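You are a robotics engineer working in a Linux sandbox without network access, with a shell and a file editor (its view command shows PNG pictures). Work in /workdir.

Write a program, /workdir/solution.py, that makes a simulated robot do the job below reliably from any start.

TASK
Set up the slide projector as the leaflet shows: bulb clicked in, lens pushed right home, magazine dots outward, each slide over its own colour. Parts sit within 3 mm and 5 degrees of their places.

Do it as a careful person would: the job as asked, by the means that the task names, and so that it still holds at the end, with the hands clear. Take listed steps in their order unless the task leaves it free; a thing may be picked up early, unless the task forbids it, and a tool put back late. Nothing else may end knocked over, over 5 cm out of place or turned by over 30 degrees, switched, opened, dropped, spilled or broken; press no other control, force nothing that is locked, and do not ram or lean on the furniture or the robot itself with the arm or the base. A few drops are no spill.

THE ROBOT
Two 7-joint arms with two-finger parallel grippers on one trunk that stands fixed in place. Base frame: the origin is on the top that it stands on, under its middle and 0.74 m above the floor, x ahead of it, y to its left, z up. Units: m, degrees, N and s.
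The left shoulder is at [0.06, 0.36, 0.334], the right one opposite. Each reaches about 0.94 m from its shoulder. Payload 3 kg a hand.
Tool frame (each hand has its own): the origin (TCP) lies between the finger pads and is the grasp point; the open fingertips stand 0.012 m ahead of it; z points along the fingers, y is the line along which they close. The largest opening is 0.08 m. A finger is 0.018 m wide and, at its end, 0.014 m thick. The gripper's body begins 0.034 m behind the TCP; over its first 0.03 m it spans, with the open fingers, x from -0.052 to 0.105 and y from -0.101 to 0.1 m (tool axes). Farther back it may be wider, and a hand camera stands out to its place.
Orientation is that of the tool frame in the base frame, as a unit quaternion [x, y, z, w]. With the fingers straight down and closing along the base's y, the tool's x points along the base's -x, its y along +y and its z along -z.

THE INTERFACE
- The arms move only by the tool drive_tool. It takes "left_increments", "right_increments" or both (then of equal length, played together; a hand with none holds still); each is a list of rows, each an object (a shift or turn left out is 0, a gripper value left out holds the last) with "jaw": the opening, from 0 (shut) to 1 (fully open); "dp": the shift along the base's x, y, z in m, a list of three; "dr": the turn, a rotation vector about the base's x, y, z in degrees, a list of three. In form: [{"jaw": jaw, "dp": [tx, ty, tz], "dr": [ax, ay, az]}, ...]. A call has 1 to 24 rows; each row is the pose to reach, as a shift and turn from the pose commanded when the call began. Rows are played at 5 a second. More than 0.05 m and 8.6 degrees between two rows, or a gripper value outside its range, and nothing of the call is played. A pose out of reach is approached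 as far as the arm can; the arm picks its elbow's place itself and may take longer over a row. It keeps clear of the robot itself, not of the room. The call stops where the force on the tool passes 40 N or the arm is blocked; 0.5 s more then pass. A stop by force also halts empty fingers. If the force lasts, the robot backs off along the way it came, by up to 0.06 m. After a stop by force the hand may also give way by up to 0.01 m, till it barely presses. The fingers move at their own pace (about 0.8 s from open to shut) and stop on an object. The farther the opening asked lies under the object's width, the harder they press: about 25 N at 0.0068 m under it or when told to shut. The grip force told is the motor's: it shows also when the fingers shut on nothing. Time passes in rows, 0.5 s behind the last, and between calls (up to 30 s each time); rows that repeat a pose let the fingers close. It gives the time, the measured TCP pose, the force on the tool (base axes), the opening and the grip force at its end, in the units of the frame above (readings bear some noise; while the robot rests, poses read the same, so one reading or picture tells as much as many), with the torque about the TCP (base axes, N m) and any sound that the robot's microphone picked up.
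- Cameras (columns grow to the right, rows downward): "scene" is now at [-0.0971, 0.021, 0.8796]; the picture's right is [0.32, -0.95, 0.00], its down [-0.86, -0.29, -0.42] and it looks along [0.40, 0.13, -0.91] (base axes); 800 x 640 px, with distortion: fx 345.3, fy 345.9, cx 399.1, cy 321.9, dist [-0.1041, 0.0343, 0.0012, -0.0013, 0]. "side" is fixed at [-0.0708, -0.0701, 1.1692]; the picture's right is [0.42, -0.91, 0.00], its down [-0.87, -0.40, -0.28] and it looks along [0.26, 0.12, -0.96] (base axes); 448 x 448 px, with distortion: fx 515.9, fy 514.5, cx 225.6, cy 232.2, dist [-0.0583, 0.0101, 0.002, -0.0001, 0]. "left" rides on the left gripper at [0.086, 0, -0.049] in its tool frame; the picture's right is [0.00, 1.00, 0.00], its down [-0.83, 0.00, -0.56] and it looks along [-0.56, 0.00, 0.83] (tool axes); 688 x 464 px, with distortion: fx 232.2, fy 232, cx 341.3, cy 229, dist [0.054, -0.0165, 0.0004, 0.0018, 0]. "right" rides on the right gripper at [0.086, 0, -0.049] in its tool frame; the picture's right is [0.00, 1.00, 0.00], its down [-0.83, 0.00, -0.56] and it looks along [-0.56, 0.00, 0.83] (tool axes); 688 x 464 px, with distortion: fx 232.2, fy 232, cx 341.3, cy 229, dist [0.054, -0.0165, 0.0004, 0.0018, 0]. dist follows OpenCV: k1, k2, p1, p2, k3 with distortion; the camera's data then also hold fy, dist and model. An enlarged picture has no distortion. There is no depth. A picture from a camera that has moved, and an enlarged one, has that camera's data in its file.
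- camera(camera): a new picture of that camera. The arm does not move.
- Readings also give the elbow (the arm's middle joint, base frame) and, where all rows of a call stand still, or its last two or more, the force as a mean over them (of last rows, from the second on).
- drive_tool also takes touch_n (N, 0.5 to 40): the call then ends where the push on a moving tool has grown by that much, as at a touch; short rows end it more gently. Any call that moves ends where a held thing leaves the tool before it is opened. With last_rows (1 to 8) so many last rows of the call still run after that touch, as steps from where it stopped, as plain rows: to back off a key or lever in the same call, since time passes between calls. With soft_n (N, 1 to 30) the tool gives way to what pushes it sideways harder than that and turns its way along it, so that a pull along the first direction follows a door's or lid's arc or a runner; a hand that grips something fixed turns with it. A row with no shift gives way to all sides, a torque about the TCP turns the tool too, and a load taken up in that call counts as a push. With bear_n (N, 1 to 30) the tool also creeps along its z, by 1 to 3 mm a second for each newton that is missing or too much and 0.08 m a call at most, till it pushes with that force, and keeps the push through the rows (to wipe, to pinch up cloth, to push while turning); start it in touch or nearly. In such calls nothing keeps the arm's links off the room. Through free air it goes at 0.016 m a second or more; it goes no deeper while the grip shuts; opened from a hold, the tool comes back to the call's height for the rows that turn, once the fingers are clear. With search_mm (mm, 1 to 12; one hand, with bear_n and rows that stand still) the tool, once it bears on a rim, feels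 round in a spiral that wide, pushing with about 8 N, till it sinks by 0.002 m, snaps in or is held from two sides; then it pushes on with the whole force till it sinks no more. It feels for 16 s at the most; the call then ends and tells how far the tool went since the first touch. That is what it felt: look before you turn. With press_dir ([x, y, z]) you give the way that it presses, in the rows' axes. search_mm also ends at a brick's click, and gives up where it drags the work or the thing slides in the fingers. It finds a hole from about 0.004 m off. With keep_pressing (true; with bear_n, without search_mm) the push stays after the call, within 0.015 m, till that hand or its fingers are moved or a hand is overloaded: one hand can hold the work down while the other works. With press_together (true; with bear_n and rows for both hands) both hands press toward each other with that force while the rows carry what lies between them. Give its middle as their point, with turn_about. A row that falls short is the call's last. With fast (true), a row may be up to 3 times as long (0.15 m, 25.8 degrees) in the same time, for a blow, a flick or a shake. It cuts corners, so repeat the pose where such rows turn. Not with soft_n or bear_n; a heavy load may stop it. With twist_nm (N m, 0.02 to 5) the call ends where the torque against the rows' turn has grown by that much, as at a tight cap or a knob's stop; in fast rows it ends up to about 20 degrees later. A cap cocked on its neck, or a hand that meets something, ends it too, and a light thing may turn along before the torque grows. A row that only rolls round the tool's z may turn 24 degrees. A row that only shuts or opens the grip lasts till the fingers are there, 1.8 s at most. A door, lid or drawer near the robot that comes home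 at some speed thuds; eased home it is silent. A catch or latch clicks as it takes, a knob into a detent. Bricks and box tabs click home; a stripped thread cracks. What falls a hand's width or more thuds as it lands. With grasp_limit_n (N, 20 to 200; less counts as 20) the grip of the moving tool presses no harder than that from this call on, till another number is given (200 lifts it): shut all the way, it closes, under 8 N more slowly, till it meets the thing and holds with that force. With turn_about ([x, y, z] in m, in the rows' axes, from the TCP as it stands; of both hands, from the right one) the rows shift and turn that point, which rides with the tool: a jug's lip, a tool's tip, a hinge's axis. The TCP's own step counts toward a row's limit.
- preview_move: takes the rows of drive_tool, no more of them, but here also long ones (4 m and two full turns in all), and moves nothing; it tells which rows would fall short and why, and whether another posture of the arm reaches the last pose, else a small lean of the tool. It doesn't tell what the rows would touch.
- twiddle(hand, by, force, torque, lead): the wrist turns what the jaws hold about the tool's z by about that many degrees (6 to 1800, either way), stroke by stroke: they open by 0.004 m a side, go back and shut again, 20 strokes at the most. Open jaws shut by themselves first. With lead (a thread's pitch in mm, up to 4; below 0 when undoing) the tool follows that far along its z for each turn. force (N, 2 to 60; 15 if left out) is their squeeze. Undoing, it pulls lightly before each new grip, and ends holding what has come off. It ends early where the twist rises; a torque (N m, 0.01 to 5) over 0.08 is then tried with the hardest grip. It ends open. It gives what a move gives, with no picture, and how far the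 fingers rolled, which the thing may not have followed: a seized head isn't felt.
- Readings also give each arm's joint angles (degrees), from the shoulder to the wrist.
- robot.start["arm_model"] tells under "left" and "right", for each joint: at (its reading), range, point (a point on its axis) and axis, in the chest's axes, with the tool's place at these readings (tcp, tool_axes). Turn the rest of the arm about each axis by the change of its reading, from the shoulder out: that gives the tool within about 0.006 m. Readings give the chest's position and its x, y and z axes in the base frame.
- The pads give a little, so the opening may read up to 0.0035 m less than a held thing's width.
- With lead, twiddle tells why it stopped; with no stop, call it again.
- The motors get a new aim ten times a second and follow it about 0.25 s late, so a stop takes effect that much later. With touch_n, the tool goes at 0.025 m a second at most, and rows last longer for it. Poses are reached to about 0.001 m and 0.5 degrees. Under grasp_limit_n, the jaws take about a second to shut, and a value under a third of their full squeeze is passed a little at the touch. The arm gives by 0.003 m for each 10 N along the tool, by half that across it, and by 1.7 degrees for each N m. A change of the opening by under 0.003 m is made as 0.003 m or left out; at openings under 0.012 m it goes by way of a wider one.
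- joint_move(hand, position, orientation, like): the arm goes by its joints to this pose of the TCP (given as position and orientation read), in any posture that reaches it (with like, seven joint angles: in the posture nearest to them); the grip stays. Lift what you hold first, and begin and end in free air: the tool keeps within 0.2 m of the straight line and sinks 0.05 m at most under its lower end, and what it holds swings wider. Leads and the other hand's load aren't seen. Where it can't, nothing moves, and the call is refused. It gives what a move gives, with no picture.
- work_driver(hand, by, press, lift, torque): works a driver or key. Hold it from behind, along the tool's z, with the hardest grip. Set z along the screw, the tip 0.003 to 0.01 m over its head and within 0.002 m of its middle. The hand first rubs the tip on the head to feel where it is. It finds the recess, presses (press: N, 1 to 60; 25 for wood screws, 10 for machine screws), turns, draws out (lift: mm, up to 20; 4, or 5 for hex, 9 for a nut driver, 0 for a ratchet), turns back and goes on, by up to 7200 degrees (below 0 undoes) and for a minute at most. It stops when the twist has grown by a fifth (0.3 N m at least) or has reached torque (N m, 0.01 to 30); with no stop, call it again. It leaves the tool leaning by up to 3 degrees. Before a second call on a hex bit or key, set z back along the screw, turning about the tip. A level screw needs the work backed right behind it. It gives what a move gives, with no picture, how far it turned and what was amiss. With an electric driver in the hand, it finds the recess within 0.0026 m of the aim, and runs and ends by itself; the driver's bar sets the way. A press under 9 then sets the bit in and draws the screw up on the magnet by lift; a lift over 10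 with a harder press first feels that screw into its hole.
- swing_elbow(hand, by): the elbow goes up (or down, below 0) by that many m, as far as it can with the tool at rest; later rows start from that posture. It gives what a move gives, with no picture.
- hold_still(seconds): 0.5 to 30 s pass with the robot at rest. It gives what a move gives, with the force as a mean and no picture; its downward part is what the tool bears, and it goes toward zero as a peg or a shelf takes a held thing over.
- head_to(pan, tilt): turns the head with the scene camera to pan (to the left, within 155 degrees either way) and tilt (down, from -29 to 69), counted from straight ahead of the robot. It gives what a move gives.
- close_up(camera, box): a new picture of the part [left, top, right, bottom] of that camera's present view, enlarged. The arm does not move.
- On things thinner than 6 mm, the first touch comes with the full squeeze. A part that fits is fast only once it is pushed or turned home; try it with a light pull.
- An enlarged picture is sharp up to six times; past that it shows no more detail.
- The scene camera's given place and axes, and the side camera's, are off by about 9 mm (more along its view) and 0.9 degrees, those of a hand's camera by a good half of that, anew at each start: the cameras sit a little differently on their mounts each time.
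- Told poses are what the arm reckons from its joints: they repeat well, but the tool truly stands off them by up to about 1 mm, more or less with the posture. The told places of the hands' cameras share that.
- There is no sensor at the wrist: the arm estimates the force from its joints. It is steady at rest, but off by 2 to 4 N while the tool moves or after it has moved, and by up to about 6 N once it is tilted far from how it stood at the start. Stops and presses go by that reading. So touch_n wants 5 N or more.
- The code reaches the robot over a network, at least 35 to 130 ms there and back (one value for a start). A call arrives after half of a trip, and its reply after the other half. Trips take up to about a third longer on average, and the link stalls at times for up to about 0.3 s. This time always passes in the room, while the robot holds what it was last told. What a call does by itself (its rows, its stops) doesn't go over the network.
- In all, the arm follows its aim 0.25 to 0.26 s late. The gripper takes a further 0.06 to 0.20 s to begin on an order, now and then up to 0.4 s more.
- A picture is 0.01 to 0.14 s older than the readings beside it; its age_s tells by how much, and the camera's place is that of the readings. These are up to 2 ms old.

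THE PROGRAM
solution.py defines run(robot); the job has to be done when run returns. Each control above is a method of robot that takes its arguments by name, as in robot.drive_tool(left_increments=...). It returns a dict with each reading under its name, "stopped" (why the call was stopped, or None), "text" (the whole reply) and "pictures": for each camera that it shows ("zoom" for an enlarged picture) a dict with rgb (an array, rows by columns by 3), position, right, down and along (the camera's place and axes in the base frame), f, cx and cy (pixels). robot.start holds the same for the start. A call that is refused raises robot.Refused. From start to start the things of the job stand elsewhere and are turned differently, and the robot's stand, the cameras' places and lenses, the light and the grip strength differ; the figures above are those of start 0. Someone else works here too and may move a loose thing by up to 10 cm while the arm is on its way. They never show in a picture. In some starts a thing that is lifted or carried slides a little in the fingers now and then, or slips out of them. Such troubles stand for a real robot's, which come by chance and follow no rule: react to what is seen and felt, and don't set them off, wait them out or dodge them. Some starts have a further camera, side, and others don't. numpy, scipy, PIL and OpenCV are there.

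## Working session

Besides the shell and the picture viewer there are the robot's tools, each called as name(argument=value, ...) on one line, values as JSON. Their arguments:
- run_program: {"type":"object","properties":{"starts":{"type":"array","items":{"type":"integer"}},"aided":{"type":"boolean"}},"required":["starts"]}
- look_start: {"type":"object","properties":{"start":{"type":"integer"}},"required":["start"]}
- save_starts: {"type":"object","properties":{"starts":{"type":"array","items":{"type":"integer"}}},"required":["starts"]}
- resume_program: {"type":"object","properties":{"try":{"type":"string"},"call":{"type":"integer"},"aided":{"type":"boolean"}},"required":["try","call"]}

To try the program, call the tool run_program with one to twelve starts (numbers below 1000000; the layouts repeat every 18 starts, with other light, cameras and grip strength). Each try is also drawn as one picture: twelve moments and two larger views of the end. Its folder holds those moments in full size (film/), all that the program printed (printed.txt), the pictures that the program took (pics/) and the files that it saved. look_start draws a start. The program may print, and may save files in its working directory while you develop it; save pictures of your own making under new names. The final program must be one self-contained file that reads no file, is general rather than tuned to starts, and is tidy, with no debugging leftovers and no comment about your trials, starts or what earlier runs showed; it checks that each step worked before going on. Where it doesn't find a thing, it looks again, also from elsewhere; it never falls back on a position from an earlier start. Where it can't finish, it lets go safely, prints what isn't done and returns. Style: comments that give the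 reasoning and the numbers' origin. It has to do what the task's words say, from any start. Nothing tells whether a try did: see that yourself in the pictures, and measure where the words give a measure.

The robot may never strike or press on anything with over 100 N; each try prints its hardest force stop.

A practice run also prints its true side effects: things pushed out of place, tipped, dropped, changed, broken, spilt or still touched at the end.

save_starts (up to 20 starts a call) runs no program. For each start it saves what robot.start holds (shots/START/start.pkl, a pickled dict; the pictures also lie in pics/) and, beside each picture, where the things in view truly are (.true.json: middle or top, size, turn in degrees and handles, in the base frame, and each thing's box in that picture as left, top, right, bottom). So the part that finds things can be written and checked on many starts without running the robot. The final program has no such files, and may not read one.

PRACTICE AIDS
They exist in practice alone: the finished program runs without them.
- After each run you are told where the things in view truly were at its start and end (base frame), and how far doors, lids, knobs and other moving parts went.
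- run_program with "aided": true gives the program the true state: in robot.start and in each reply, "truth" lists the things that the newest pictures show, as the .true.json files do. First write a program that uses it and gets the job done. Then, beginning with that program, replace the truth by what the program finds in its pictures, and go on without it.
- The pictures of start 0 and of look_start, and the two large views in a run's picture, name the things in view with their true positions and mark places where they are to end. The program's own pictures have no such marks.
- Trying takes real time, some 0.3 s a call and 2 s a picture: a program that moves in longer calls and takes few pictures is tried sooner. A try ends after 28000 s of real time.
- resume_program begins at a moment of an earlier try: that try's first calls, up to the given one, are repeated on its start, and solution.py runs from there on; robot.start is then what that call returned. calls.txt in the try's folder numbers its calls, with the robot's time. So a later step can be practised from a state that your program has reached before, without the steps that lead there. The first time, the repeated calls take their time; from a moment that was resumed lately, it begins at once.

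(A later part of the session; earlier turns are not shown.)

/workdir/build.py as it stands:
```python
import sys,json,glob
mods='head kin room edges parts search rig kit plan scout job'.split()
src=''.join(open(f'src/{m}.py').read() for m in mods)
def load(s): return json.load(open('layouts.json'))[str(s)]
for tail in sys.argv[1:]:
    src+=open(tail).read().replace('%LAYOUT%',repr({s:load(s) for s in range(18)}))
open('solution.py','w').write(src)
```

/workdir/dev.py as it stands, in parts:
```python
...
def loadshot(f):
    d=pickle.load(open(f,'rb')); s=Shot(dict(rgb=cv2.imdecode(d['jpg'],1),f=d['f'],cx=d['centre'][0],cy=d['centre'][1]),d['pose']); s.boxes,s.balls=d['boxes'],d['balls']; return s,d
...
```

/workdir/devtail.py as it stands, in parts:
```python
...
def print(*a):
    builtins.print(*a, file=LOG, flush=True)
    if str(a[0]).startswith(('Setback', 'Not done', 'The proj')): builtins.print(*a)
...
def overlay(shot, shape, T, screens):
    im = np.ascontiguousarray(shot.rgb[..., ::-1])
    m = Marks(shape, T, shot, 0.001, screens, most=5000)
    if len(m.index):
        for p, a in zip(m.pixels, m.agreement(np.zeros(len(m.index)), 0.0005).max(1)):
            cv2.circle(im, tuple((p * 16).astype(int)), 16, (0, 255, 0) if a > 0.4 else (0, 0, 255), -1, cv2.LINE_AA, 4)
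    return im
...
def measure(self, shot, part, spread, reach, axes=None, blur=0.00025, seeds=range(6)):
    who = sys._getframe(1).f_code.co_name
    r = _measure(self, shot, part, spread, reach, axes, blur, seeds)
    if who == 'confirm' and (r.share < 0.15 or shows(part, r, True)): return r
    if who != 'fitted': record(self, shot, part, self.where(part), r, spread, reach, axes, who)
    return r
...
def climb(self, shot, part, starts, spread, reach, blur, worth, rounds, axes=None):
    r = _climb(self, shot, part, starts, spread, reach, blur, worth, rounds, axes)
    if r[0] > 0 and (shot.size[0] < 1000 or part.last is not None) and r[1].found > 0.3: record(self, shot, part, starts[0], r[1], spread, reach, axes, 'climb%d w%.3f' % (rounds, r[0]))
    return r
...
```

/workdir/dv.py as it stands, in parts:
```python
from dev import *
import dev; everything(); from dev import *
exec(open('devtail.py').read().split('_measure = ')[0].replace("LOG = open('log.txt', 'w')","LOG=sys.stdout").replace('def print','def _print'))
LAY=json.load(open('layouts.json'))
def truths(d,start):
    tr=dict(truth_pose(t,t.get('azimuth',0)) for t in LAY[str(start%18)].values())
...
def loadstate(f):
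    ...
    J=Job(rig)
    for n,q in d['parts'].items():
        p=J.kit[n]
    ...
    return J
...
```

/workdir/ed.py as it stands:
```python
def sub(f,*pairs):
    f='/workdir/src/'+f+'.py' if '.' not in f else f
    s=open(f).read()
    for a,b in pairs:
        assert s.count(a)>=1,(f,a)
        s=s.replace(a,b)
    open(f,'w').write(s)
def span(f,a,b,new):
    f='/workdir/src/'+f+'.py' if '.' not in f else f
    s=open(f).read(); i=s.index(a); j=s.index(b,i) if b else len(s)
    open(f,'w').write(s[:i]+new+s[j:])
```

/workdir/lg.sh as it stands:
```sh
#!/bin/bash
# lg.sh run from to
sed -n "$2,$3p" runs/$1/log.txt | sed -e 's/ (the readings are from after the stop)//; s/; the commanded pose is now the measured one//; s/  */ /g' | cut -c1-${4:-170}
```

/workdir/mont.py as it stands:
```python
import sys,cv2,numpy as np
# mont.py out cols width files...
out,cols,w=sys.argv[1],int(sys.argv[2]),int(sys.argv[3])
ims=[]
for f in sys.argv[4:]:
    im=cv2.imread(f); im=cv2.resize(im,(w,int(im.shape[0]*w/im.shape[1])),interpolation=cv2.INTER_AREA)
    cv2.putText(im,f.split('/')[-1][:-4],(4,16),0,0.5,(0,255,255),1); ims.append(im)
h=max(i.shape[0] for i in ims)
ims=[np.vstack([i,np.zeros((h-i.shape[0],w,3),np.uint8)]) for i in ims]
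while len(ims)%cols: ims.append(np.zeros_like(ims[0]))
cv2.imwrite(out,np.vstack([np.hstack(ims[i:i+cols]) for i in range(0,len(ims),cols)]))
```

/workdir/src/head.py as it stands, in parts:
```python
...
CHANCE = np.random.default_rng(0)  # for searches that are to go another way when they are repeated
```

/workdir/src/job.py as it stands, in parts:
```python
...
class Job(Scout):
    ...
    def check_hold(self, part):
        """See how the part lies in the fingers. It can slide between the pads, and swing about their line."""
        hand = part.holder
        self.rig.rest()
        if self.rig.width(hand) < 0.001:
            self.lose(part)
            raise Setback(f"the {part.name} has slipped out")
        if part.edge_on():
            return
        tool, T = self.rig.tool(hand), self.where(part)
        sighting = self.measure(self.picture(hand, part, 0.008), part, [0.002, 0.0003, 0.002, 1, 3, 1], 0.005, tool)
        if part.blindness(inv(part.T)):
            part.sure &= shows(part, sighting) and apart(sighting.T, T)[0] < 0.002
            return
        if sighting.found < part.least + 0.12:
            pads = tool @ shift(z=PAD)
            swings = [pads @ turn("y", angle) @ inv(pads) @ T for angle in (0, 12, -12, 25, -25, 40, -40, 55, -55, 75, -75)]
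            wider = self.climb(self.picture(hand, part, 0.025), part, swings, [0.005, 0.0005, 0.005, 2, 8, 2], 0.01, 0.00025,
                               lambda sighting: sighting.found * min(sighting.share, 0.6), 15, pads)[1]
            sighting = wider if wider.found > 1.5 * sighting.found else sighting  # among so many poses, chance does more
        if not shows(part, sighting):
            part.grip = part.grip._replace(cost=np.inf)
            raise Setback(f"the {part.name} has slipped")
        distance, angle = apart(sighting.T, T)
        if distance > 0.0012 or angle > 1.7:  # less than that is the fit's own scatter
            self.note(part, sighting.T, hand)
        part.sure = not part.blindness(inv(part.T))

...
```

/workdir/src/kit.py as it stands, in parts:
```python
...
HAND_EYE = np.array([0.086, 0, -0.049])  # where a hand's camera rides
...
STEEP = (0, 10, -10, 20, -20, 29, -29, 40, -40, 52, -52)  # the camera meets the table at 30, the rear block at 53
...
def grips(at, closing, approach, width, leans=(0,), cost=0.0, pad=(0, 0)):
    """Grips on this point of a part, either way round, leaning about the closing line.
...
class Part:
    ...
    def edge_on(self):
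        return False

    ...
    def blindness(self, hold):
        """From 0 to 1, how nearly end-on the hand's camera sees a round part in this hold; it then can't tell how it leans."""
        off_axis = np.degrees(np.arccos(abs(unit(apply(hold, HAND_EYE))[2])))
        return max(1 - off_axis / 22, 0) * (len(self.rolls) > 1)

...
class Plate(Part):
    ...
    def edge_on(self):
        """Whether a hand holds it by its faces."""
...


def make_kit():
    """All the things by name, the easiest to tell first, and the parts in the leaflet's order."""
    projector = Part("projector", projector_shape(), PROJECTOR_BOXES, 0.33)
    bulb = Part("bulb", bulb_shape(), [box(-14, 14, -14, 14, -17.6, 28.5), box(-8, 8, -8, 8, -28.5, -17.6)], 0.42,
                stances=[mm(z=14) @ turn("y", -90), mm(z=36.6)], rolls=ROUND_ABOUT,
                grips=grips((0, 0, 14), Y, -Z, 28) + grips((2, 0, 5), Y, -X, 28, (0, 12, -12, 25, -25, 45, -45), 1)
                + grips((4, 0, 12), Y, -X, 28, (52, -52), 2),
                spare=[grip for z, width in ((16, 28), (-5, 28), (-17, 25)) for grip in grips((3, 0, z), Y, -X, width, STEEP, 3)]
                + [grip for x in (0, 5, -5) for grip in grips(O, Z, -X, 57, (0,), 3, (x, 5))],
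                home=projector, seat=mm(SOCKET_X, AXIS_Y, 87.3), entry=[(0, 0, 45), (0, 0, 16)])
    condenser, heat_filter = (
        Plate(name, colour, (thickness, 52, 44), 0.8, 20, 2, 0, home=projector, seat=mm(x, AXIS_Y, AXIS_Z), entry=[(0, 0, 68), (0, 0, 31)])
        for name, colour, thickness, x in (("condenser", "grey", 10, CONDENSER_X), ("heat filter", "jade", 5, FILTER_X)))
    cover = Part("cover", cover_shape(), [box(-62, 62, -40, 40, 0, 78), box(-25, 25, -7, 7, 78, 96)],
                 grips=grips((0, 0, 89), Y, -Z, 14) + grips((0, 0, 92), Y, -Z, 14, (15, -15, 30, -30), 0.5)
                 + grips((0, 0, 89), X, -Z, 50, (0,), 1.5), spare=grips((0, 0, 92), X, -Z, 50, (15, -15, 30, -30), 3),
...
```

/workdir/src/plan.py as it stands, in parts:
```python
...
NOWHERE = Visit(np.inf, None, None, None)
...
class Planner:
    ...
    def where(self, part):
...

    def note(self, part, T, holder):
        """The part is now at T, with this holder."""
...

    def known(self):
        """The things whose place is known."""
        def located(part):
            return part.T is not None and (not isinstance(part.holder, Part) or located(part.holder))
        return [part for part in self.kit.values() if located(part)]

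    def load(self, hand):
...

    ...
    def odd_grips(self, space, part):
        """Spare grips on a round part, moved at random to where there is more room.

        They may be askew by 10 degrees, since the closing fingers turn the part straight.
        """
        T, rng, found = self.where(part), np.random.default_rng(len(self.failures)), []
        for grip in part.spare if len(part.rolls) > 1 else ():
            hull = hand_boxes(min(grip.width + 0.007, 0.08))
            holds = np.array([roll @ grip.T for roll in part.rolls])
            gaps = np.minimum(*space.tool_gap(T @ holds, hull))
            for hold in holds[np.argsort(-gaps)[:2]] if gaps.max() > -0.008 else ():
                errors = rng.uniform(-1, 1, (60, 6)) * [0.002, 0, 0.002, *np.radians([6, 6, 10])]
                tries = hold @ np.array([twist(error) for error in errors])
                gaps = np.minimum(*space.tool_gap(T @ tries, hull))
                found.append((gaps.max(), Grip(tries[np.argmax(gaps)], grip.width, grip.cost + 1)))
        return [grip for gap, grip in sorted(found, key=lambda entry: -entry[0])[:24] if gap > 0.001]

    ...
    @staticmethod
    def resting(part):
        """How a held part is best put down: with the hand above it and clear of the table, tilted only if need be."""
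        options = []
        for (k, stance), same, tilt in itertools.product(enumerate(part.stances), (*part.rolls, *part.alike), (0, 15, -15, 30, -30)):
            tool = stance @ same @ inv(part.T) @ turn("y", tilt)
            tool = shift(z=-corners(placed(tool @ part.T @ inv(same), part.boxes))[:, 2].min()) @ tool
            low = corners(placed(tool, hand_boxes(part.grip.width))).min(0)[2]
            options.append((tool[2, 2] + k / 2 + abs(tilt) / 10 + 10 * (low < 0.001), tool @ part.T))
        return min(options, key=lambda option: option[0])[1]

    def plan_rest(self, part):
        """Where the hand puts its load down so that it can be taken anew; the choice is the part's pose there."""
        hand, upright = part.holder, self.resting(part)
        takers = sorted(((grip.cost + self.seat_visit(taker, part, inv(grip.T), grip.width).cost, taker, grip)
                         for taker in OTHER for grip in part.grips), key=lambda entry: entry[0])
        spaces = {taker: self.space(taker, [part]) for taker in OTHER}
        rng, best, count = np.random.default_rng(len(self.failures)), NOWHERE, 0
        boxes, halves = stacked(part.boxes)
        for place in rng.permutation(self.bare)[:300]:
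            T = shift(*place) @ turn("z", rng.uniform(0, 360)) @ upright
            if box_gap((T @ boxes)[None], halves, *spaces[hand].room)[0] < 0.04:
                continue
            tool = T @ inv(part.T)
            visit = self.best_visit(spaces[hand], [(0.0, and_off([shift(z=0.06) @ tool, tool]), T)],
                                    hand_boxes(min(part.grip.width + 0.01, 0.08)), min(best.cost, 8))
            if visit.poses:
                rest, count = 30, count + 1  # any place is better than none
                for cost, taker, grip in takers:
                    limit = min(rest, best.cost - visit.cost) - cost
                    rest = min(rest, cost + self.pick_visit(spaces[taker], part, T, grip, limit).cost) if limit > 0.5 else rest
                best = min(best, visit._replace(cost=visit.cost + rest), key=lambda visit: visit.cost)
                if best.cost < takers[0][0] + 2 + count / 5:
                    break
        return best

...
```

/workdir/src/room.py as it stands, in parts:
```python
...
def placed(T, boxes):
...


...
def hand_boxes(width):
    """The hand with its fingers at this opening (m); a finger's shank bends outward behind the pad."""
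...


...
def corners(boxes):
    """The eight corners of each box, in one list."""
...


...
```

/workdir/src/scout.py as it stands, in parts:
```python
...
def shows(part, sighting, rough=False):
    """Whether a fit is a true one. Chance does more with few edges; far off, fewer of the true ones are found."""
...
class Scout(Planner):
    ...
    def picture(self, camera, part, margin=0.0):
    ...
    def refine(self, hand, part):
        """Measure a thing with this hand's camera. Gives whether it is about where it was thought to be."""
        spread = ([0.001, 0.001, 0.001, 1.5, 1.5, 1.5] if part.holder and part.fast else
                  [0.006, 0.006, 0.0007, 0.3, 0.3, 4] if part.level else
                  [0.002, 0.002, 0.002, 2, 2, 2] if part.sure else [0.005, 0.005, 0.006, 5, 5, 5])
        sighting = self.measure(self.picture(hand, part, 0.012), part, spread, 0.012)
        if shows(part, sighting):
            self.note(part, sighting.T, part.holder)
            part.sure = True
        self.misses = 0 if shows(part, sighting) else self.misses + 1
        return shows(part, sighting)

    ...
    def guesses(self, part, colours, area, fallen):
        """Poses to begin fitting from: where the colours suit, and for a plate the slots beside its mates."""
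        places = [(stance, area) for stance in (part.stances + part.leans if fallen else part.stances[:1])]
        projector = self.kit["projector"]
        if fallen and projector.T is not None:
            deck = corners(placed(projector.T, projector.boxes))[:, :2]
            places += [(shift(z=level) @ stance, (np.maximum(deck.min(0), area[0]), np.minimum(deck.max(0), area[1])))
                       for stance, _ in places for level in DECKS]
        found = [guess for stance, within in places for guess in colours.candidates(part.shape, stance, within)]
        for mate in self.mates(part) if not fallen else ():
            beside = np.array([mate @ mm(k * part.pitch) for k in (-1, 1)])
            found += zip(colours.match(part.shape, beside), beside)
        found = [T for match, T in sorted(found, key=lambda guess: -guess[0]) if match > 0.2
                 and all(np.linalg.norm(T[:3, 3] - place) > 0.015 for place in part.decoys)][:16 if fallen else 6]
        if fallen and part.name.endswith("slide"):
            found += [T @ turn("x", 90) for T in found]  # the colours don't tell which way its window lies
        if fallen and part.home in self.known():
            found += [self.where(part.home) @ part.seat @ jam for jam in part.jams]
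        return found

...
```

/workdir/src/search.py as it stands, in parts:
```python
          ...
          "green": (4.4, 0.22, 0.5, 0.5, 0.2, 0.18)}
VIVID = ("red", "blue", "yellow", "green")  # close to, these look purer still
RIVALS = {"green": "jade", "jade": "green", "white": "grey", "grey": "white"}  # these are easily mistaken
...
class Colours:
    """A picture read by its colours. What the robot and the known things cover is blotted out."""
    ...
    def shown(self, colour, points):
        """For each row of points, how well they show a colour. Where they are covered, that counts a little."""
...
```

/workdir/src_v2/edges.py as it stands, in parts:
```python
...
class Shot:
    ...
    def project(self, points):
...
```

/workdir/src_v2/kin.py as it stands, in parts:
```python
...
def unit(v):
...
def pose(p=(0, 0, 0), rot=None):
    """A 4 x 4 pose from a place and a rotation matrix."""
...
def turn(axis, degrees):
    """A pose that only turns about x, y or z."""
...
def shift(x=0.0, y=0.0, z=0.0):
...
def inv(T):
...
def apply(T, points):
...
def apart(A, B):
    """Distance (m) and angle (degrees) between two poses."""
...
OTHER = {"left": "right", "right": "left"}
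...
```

View /workdir/v/a.png

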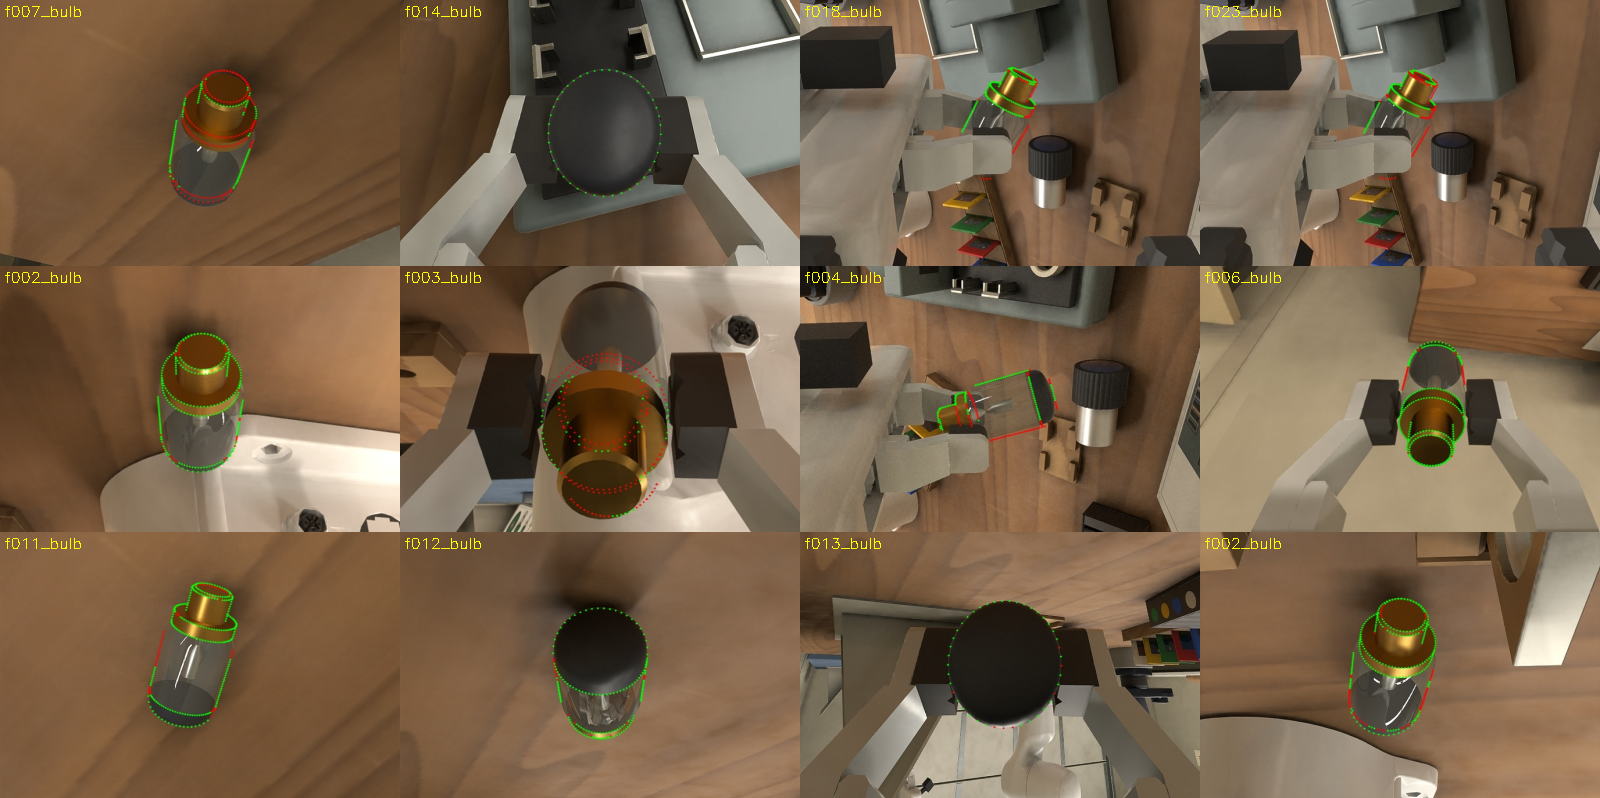

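```bash
cd /workdir; grep -n "def loadshot" -A10 dev.py; cat > t46.py <<'E'
from dv import *
J=loadstate('runs/031_start1/s007.pkl')
r=loadshot('runs/031_start1/f007_bulb.pkl'); sh=r[0] if isinstance(r,tuple) else r; d=pickle.load(open('runs/031_start1/f007_bulb.pkl','rb'))
p=J.kit['bulb']; p.T=d['T0']; p.holder=None; p.level=False
for s in range(8):
    x=J.measure(sh,p,[0.005, 0.005, 0.006, 5, 5, 5],0.012,seeds=[s]); print(round(x.found,2),x.T[:3,3].round(4),x.T[:3,2].round(2))
v,x=J.climb(sh,p,[d['T0']]*3,[0.005, 0.005, 0.006, 5, 5, 5],0.012,0.00025,lambda s:s.found,6); print(v,x.T[:3,3],x.T[:3,2])
C=Colours(sh); print({c:C.shown(c,apply(x.T,s)[None]).round(2) for c,s in p.shape.spots.items()})
for c,s in p.shape.spots.items():
    px=sh.project(apply(x.T,s)).round().astype(int); print(c,C.channels[px[:,1],px[:,0]].mean(0).round(2))
cv2.imwrite('v/a.png',overlay(sh,p.shape,x.T,[]))
E
OMP_NUM_THREADS=1 python3 t46.py
```

```text
19:def loadshot(f):
20-    d=pickle.load(open(f,'rb')); s=Shot(dict(rgb=cv2.imdecode(d['jpg'],1),f=d['f'],cx=d['centre'][0],cy=d['centre'][1]),d['pose']); s.boxes,s.balls=d['boxes'],d['balls']; return s,d
21-def everything():
22-    for f in 'rig kit plan scout job'.split(): exec(open(f'/workdir/src/{f}.py').read(),globals())
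0.38 [ 0.626 -0.515  0.014] [ 0.47 -0.88 -0.01]
0.38 [ 0.627 -0.517  0.012] [ 0.46 -0.89 -0.  ]
0.39 [ 0.626 -0.515  0.014] [ 0.47 -0.88 -0.01]
0.39 [ 0.626 -0.515  0.014] [ 0.47 -0.88 -0.01]
0.38 [ 0.626 -0.515  0.014] [ 0.47 -0.88 -0.01]
0.39 [ 0.626 -0.515  0.014] [ 0.47 -0.88 -0.01]
0.38 [ 0.626 -0.515  0.014] [ 0.47 -0.88 -0.01]
0.39 [ 0.626 -0.515  0.014] [ 0.47 -0.88 -0.01]
0.7751917027714108 [ 0.626 -0.516  0.015] [ 0.47  -0.882 -0.011]
{'brass': array([0.41], dtype=float32), 'black': array([0.53], dtype=float32), 'glass': array([0.48], dtype=float32)}
brass [4.24 1.54 0.3 ]
black [4.48 0.13 0.01]
glass [4.42 0.84 0.18]
```

View /workdir/v/a.png

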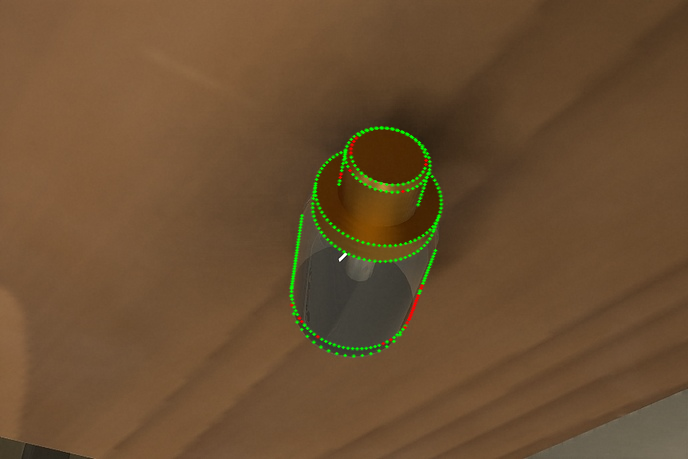

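```bash
cd /workdir; python3 - <<'E'
from ed import *
sub('search',('VIVID = ("red", "blue", "yellow", "green")','VIVID = ("red", "blue", "yellow", "green", "brass")'))
sub('kit',("""        off_axis = np.degrees(np.arccos(abs(unit(apply(hold, HAND_EYE))[2])))""","""        off_axis = np.degrees(np.arccos(unit(apply(hold, HAND_EYE))[2]))"""),
("how nearly end-on the hand's camera sees a round part in this hold; it then can't tell how it leans.","how nearly the hand's camera sees only a round part's thick end, which doesn't tell how it leans."),
("""for z, width in ((16, 28), (-5, 28), (-17, 25)) for grip in grips((3, 0, z), Y, -X, width, STEEP, 3)]""",
 """for z, width, cost in ((16, 28, 3), (-5, 28, 3), (-17, 25, 5))
                       for grip in grips((3, 0, z), Y, -X, width, STEEP, cost)]"""))
span('plan',"        if part.edge_on():\n            # The pads keep","    def known",'''        # The pads keep a plate, and the axis of a round part that is held across, in the plane midway between them.
        if part.edge_on():
            tilt = np.cross(part.T[:3, 0], Y) * np.sign(part.T[1, 0])
        elif holder in OTHER and len(part.rolls) > 1 and abs(part.T[1, 2]) < 0.5:
            tilt = np.cross(Y, part.T[:3, 2]) * part.T[1, 2]
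        else:
            return
        part.T = pose(part.T[:3, 3] * [1, 0, 1], Rotation.from_rotvec(tilt).as_matrix() @ part.T[:3, :3])

''')
span('plan',"    def resting(part):","        takers = sorted",'''    def restings(part):
        """How a held part may be put down, best first: with the hand above it and clear of the table, and not tilted."""
        def option(stance, same, tilt):
            tool = stance @ same @ inv(part.T) @ turn("y", tilt)
            tool = shift(z=-corners(placed(tool @ part.T @ inv(same), part.boxes))[:, 2].min()) @ tool
            low = corners(placed(tool, hand_boxes(part.grip.width))).min(0)[2]
            cost = tool[2, 2] + 3 * (tool[2, 2] > -0.3) + 10 * (low < 0.001) + abs(tilt) / 10 + (stance is not part.stances[0]) / 2
            return cost, tool @ part.T

        options = [min((option(stance, same, tilt) for same in (*part.rolls, *part.alike)), key=lambda option: option[0])
                   for stance in part.stances for tilt in (0, 15, -15, 30, -30, 50, -50)]
        return [T for _, T in sorted(options, key=lambda option: option[0])]

    def plan_rest(self, part):
        """Where the hand puts its load down so that it can be taken anew; the choice is the part's pose there."""
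        hand, restings = part.holder, self.restings(part)
''')
sub('plan',("""        rng, best, count = np.random.default_rng(len(self.failures)), NOWHERE, 0
""","""        best, count = NOWHERE, 0
"""),("""        for place in rng.permutation(self.bare)[:300]:
            T = shift(*place) @ turn("z", rng.uniform(0, 360)) @ upright
""","""        for tried, place in enumerate(CHANCE.permutation(self.bare)[:400]):
            if tried % 60 == 59 and not count:
                restings.pop(0)
            T = shift(*place) @ turn("z", CHANCE.uniform(0, 360)) @ restings[0]
"""),
("T, rng, found = self.where(part), np.random.default_rng(len(self.failures)), []","T, found = self.where(part), []"),
("errors = rng.uniform(-1, 1, (60, 6))","errors = CHANCE.uniform(-1, 1, (60, 6))"))
sub('job',("""            part.sure &= shows(part, sighting) and apart(sighting.T, T)[0] < 0.002
""","""            aside = np.cross(sighting.T[:3, 3] - T[:3, 3], unit(T[:3, 3] - apply(tool, HAND_EYE)))
            part.sure &= shows(part, sighting) and np.linalg.norm(aside) < 0.0015
"""))
sub('scout',("""        sighting = self.measure(self.picture(hand, part, 0.012), part, spread, 0.012)
""","""        shot = self.picture(hand, part, 0.012)
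        sighting = self.measure(shot, part, spread, 0.012)
        if sighting.share and sighting.found < part.least + 0.15:
            # So wide a search may end on the wrong one of two edges that lie close together.
            closer = self.climb(shot, part, [sighting.T] * 4, np.divide(spread, 3), 0.004, 0.00025, lambda sighting: sighting.found, 4)[1]
            sighting = closer if closer.found > sighting.found + 0.1 else sighting
"""),
("and all(np.linalg.norm(T[:3, 3] - place) > 0.015 for place in part.decoys)]","and sum(np.linalg.norm(T[:3, 3] - place) < 0.015 for place in part.decoys) < 2]"))
E
python3 build.py devtail.py; cat > t47.py <<'E'
from dv import *
import time
for f in ['runs/031_start14/s004.pkl','runs/031_start14/s006.pkl']:
    J=loadstate(f); p=J.kit['bulb']; print(p.T.round(3)); J.note(p,J.where(p),p.holder); print(p.T.round(3))
    print([ (T@inv(p.T))[2,2].round(2) for T in J.restings(p)], [T[2,2].round(2) for T in J.restings(p)])
    t=time.time(); v=J.plan_rest(p); print(v.cost, time.time()-t)
E
OMP_NUM_THREADS=1 python3 t47.py; F='check_home\|overview\|survey t\|recover t\|survey ->\|unlike'; n=$(grep -n "^== install lens" runs/031_start13/log.txt | head -1 | cut -d: -f1);  ./lg.sh 031_start13 $n $((n+45)) 150 | grep -v 'overview\|survey t\|recover t\|survey ->\|unlike'
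```

```text
[[-0.957 -0.031 -0.289 -0.013]
 [ 0.05  -0.997 -0.062 -0.006]
 [-0.286 -0.073  0.955  0.018]
 [ 0.     0.     0.     1.   ]]
[[-0.956 -0.048 -0.289 -0.013]
 [ 0.051 -0.999 -0.    -0.   ]
 [-0.289 -0.015  0.957  0.018]
 [ 0.     0.     0.     1.   ]]
[np.float64(-0.92), np.float64(-0.55), np.float64(-0.53), np.float64(-0.73), np.float64(-0.29), np.float64(0.96), np.float64(-0.03), np.float64(-0.23), np.float64(0.85), np.float64(1.0), np.float64(0.68), np.float64(0.97), np.float64(0.39), np.float64(0.84)] [np.float64(-0.77), np.float64(-0.77), np.float64(-0.26), np.float64(-0.5), np.float64(0.0), np.float64(1.0), np.float64(0.26), np.float64(-0.5), np.float64(0.97), np.float64(0.97), np.float64(0.87), np.float64(0.87), np.float64(0.64), np.float64(0.64)]
31.573430947303578 6.12490177154541
[[-0.939 -0.218 -0.268 -0.01 ]
 [ 0.224 -0.975  0.009  0.   ]
 [-0.263 -0.052  0.964  0.017]
 [ 0.     0.     0.     1.   ]]
[[-0.939 -0.216 -0.268 -0.01 ]
 [ 0.224 -0.975  0.     0.   ]
 [-0.261 -0.06   0.964  0.017]
 [ 0.     0.     0.     1.   ]]
[np.float64(-0.91), np.float64(-0.57), np.float64(-0.51), np.float64(-0.71), np.float64(-0.27), np.float64(0.96), np.float64(-0.01), np.float64(-0.25), np.float64(0.86), np.float64(1.0), np.float64(0.7), np.float64(0.97), np.float64(0.41), np.float64(0.82)] [np.float64(-0.77), np.float64(-0.77), np.float64(-0.26), np.float64(-0.5), np.float64(0.0), np.float64(1.0), np.float64(0.26), np.float64(-0.5), np.float64(0.97), np.float64(0.97), np.float64(0.87), np.float64(0.87), np.float64(0.64), np.float64(0.64)]
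31.114530073573604 5.904487371444702
== install lens t 479 real 391
 inspect lens t 479 real 391
 f061_lens refine found 0.73 share 1.00 moved [-2.1 1.4 0.5] [ 0.1 -0. 0.7] vs truth [-0.7 0.6 0.3]
 plan_pick -> lens 4.84 left grip w46 c0.0 visit 2.9 [ 81. 45. -34. 93. 33. 63. 102.]
 f062_lens refine found 0.73 share 1.00 moved [-0.3 -0.7 0. ] [ 0.1 -0. 0. ] vs truth [-1.1 -0.2 0.3]
 grasp -> width 45.0
 f063_lens check_hold found 0.80 share 1.00 moved [ 0.2 -0.1 0.9] [0.1 0.3 0.2] vs truth [-0.6 -0.1 -0.3]
 put_in lens visit 2.6 [ 37. 0. 21. 151. 28. 46. -56.] t 505 real 406
 f064_lens check_hold found 0.80 share 1.00 moved [ 0.2 -0.1 0.9] [0.1 0.3 0.2] vs truth [0.2 1.4 0.2]
 f065_projector check_home found 0.56 share 0.37 moved [ 0.2 0.1 -0.1] [ 0. 0. -0.1] vs truth [-0.3 0.6 -0.3]
 f066_lens check_hold found 0.79 share 1.00 moved [ 0.3 -0.1 0.8] [0.1 0.3 0.2] vs truth [-0.1 0.9 -0.3]
 f067_projector check_home found 0.56 share 0.29 moved [-0.1 -0.4 -0.1] [0. 0. 0.] vs truth [-0.5 0.1 -0.4]
 > drive_tool 522.6 stopped in row 7 (left hand): TOUCH
 push_home -> False off [44.4 -0.8 -0. ] force [-1.1, 1.8, -0.8]
 f068_lens check_hold found 0.79 share 1.00 moved [ 0.3 -0.1 0.8] [0.1 0.2 0.2] vs truth [0.3 0.7 0.8]
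 f069_projector check_home found 0.56 share 0.28 moved [ 0.3 -0. 0.4] [-0. -0. 0.] vs truth [-0.2 0.1 0. ]
 > drive_tool 527.7 stopped in row 6 (left hand): TOUCH
 > drive_tool 548.4 the left tool went since the first touch: [-0.0058, -0.003, 0.0015]
 push_home -> False off [41.1 3.8 3.6] force [-1.7, 1.2, -1.8]
Setback: the lens doesn't go in.
== install lens t 561 real 448
 f070_lens check_hold found 0.74 share 1.00 moved [ 0.6 -0.1 1.2] [ 0.1 1. -0.5] vs truth [-0.5 -0.4 -0.3]
 put_in lens visit 4.6 [ 65. -6. -1. 163. -32. 20. 2.] t 561 real 450
 f071_lens check_hold found 0.77 share 1.00 moved [-0. -0. -0.] [ 0. -0. -0.] vs truth [-0.3 0.4 -0.1]
 f072_projector check_home found 0.55 share 0.29 moved [-4.1 -1.1 -0. ] [-0. -0. 1.7] vs truth [-0.3 0. -0. ]
 f073_lens check_hold found 0.77 share 1.00 moved [ 0. -0. -0.] [ 0. -0.1 0. ] vs truth [-0.5 1.3 -0.1]
 f074_projector check_home found 0.61 share 0.56 moved [ 0.2 0.1 -0.1] [ 0. -0. 0.1] vs truth [-0.1 0.1 -0.1]
 > drive_tool 580.0 stopped in row 7 (left hand): TOUCH
 push_home -> True off [ 0.7 0.4 -0.7] force [-1.8, 2.2, 2.3]
 f075_projector check_home found 0.64 share 0.61 moved [ 0.1 -0. 0.2] [-0.1 -0. 0. ] vs truth [-0.1 0.1 0.1]
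 f076_lens put_in found 0.72 share 0.78 moved [ 0. 1.3 -0.6] [-1.7 -0. 0.3] vs truth [0.1 1. 0.4]
== install magazine t 584 real 465
 f077_magazine refine found 0.76 share 1.00 moved [-2.7 3.1 0.2] [ 0.2 -0. 0.3] vs truth [ 0.6 -0.8 0.4]
 read_dots -> magazine red white blue yellow green
 plan_pick -> magazine 6.57 right grip w58 c0.1 visit 1.2 [-34. 10. 7. 148. 24. 22. 80.]
 f078_magazine refine found 0.80 share 1.00 moved [-0.1 0.3 0.4] [-0.1 -0.1 0.1] vs truth [ 0.5 -0.5 0.9]
 grasp -> width 58.0
 f079_magazine check_hold found 0.79 share 0.97 moved [-0.2 -0.1 0.2] [ 0. 0.3 -0. ] vs truth [ 0.7 -0.5 0.7]
 put_in magazine visit 5.5 [ 20. -4. 28. 154. -0. 42. -43.] t 610 real 478
 f080_magazine check_hold found 0.78 share 0.97 moved [-0.1 -0.2 0.2] [-0.1 0.4 -0.1] vs truth [-1. 0. 1.1]
 f081_projector check_home found 0.67 share 0.07 moved [ 0.7 -0.7 0.3] [0.1 0. 0.3] vs truth [ 0.6 -0.6 0.4]
 f082_magazine check_hold found 0.79 share 0.97 moved [-0.1 -0.2 0.2] [-0.1 0.4 -0.1] vs truth [-0.6 -0.1 0.4]
```

```bash
cd /workdir; awk '$2>515 && $2<585' runs/031_start13/calls.txt | tr '\n' ';'; echo; grep -h -A12 "put_in lens" runs/029*/log.txt runs/03[01]*/log.txt | grep "push_home" | sed 's/  */ /g' | cut -c1-90; cd runs/031_start13;  python3 ../../mont.py ../../v/a.png 3 520 f066_lens.jpg f067_projector.jpg f069_projector.jpg f073_lens.jpg f074_projector.jpg f076_lens.jpg
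```

```text
349 515.2 s close_up;350 518.5 s drive_tool;351 519.6 s hold_still;352 519.7 s close_up;353 520.2 s close_up;354 522.6 s drive_tool;355 523.5 s drive_tool;356 524.7 s hold_still;357 524.7 s close_up;358 525.2 s close_up;359 527.7 s drive_tool;360 548.4 s drive_tool;361 551.0 s drive_tool;362 552.9 s drive_tool;363 554.1 s hold_still;364 556.7 s joint_move;365 559.4 s joint_move;366 560.6 s hold_still;367 560.6 s close_up;368 560.7 s close_up;369 560.8 s close_up;370 560.9 s close_up;371 563.9 s close_up;372 566.8 s joint_move;373 566.9 s preview_move;374 568.0 s hold_still;375 568.1 s close_up;376 568.5 s close_up;377 572.0 s drive_tool;378 573.2 s hold_still;379 573.3 s close_up;380 573.7 s close_up;381 578.0 s drive_tool;382 580.0 s drive_tool;383 581.1 s drive_tool;384 583.1 s drive_tool;385 584.2 s hold_still;386 584.3 s close_up;387 584.9 s close_up;
 push_home -> True off [-0.2 0.5 0.1] force [0.8, -1.3, -0.7]
 push_home -> True off [ 0.6 -0.1 -0. ] force [1.3, -0.5, -1.9]
 push_home -> True off [ 0.4 0.2 -0.1] force [1.8, 1.5, -3.5]
 push_home -> False off [43.7 0.3 -0. ] force [-2.0, 0.9, -0.3]
 push_home -> True off [-0.1 0.1 0.1] force [1.3, -0.9, 0.5]
 push_home -> True off [-0.1 0.1 0.4] force [2.3, 0.4, -0.5]
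 push_home -> True off [ 0.1 -0.7 -0.2] force [-5.5, -0.6, -0.5]
 push_home -> True off [ 1.1 0.2 -0.3] force [-0.4, -0.5, -0.8]
 push_home -> True off [ 1.6 0. -0.6] force [-0.1, 2.5, -0.2]
 push_home -> True off [ 0.5 -0.3 -0.6] force [-1.7, 0.1, 0.5]
 push_home -> True off [-0.9 0.1 0.6] force [0.3, 1.3, 1.7]
 push_home -> True off [ 0.1 0.7 -0. ] force [-2.1, 1.8, -0.6]
 push_home -> True off [ 1.5 -0.1 -0.1] force [-2.6, 0.0, -1.0]
 push_home -> True off [ 1.3 -0.2 0.1] force [0.5, 0.8, -0.2]
 push_home -> False off [44.4 -0.8 -0. ] force [-1.1, 1.8, -0.8]
 push_home -> False off [41.1 3.8 3.6] force [-1.7, 1.2, -1.8]
 push_home -> True off [ 0.7 0.4 -0.7] force [-1.8, 2.2, 2.3]
 push_home -> True off [-0.3 0.1 0.1] force [0.0, 0.3, 0.4]
 push_home -> True off [ 0. -0.2 0.1] force [-0.1, -2.1, -0.1]
```

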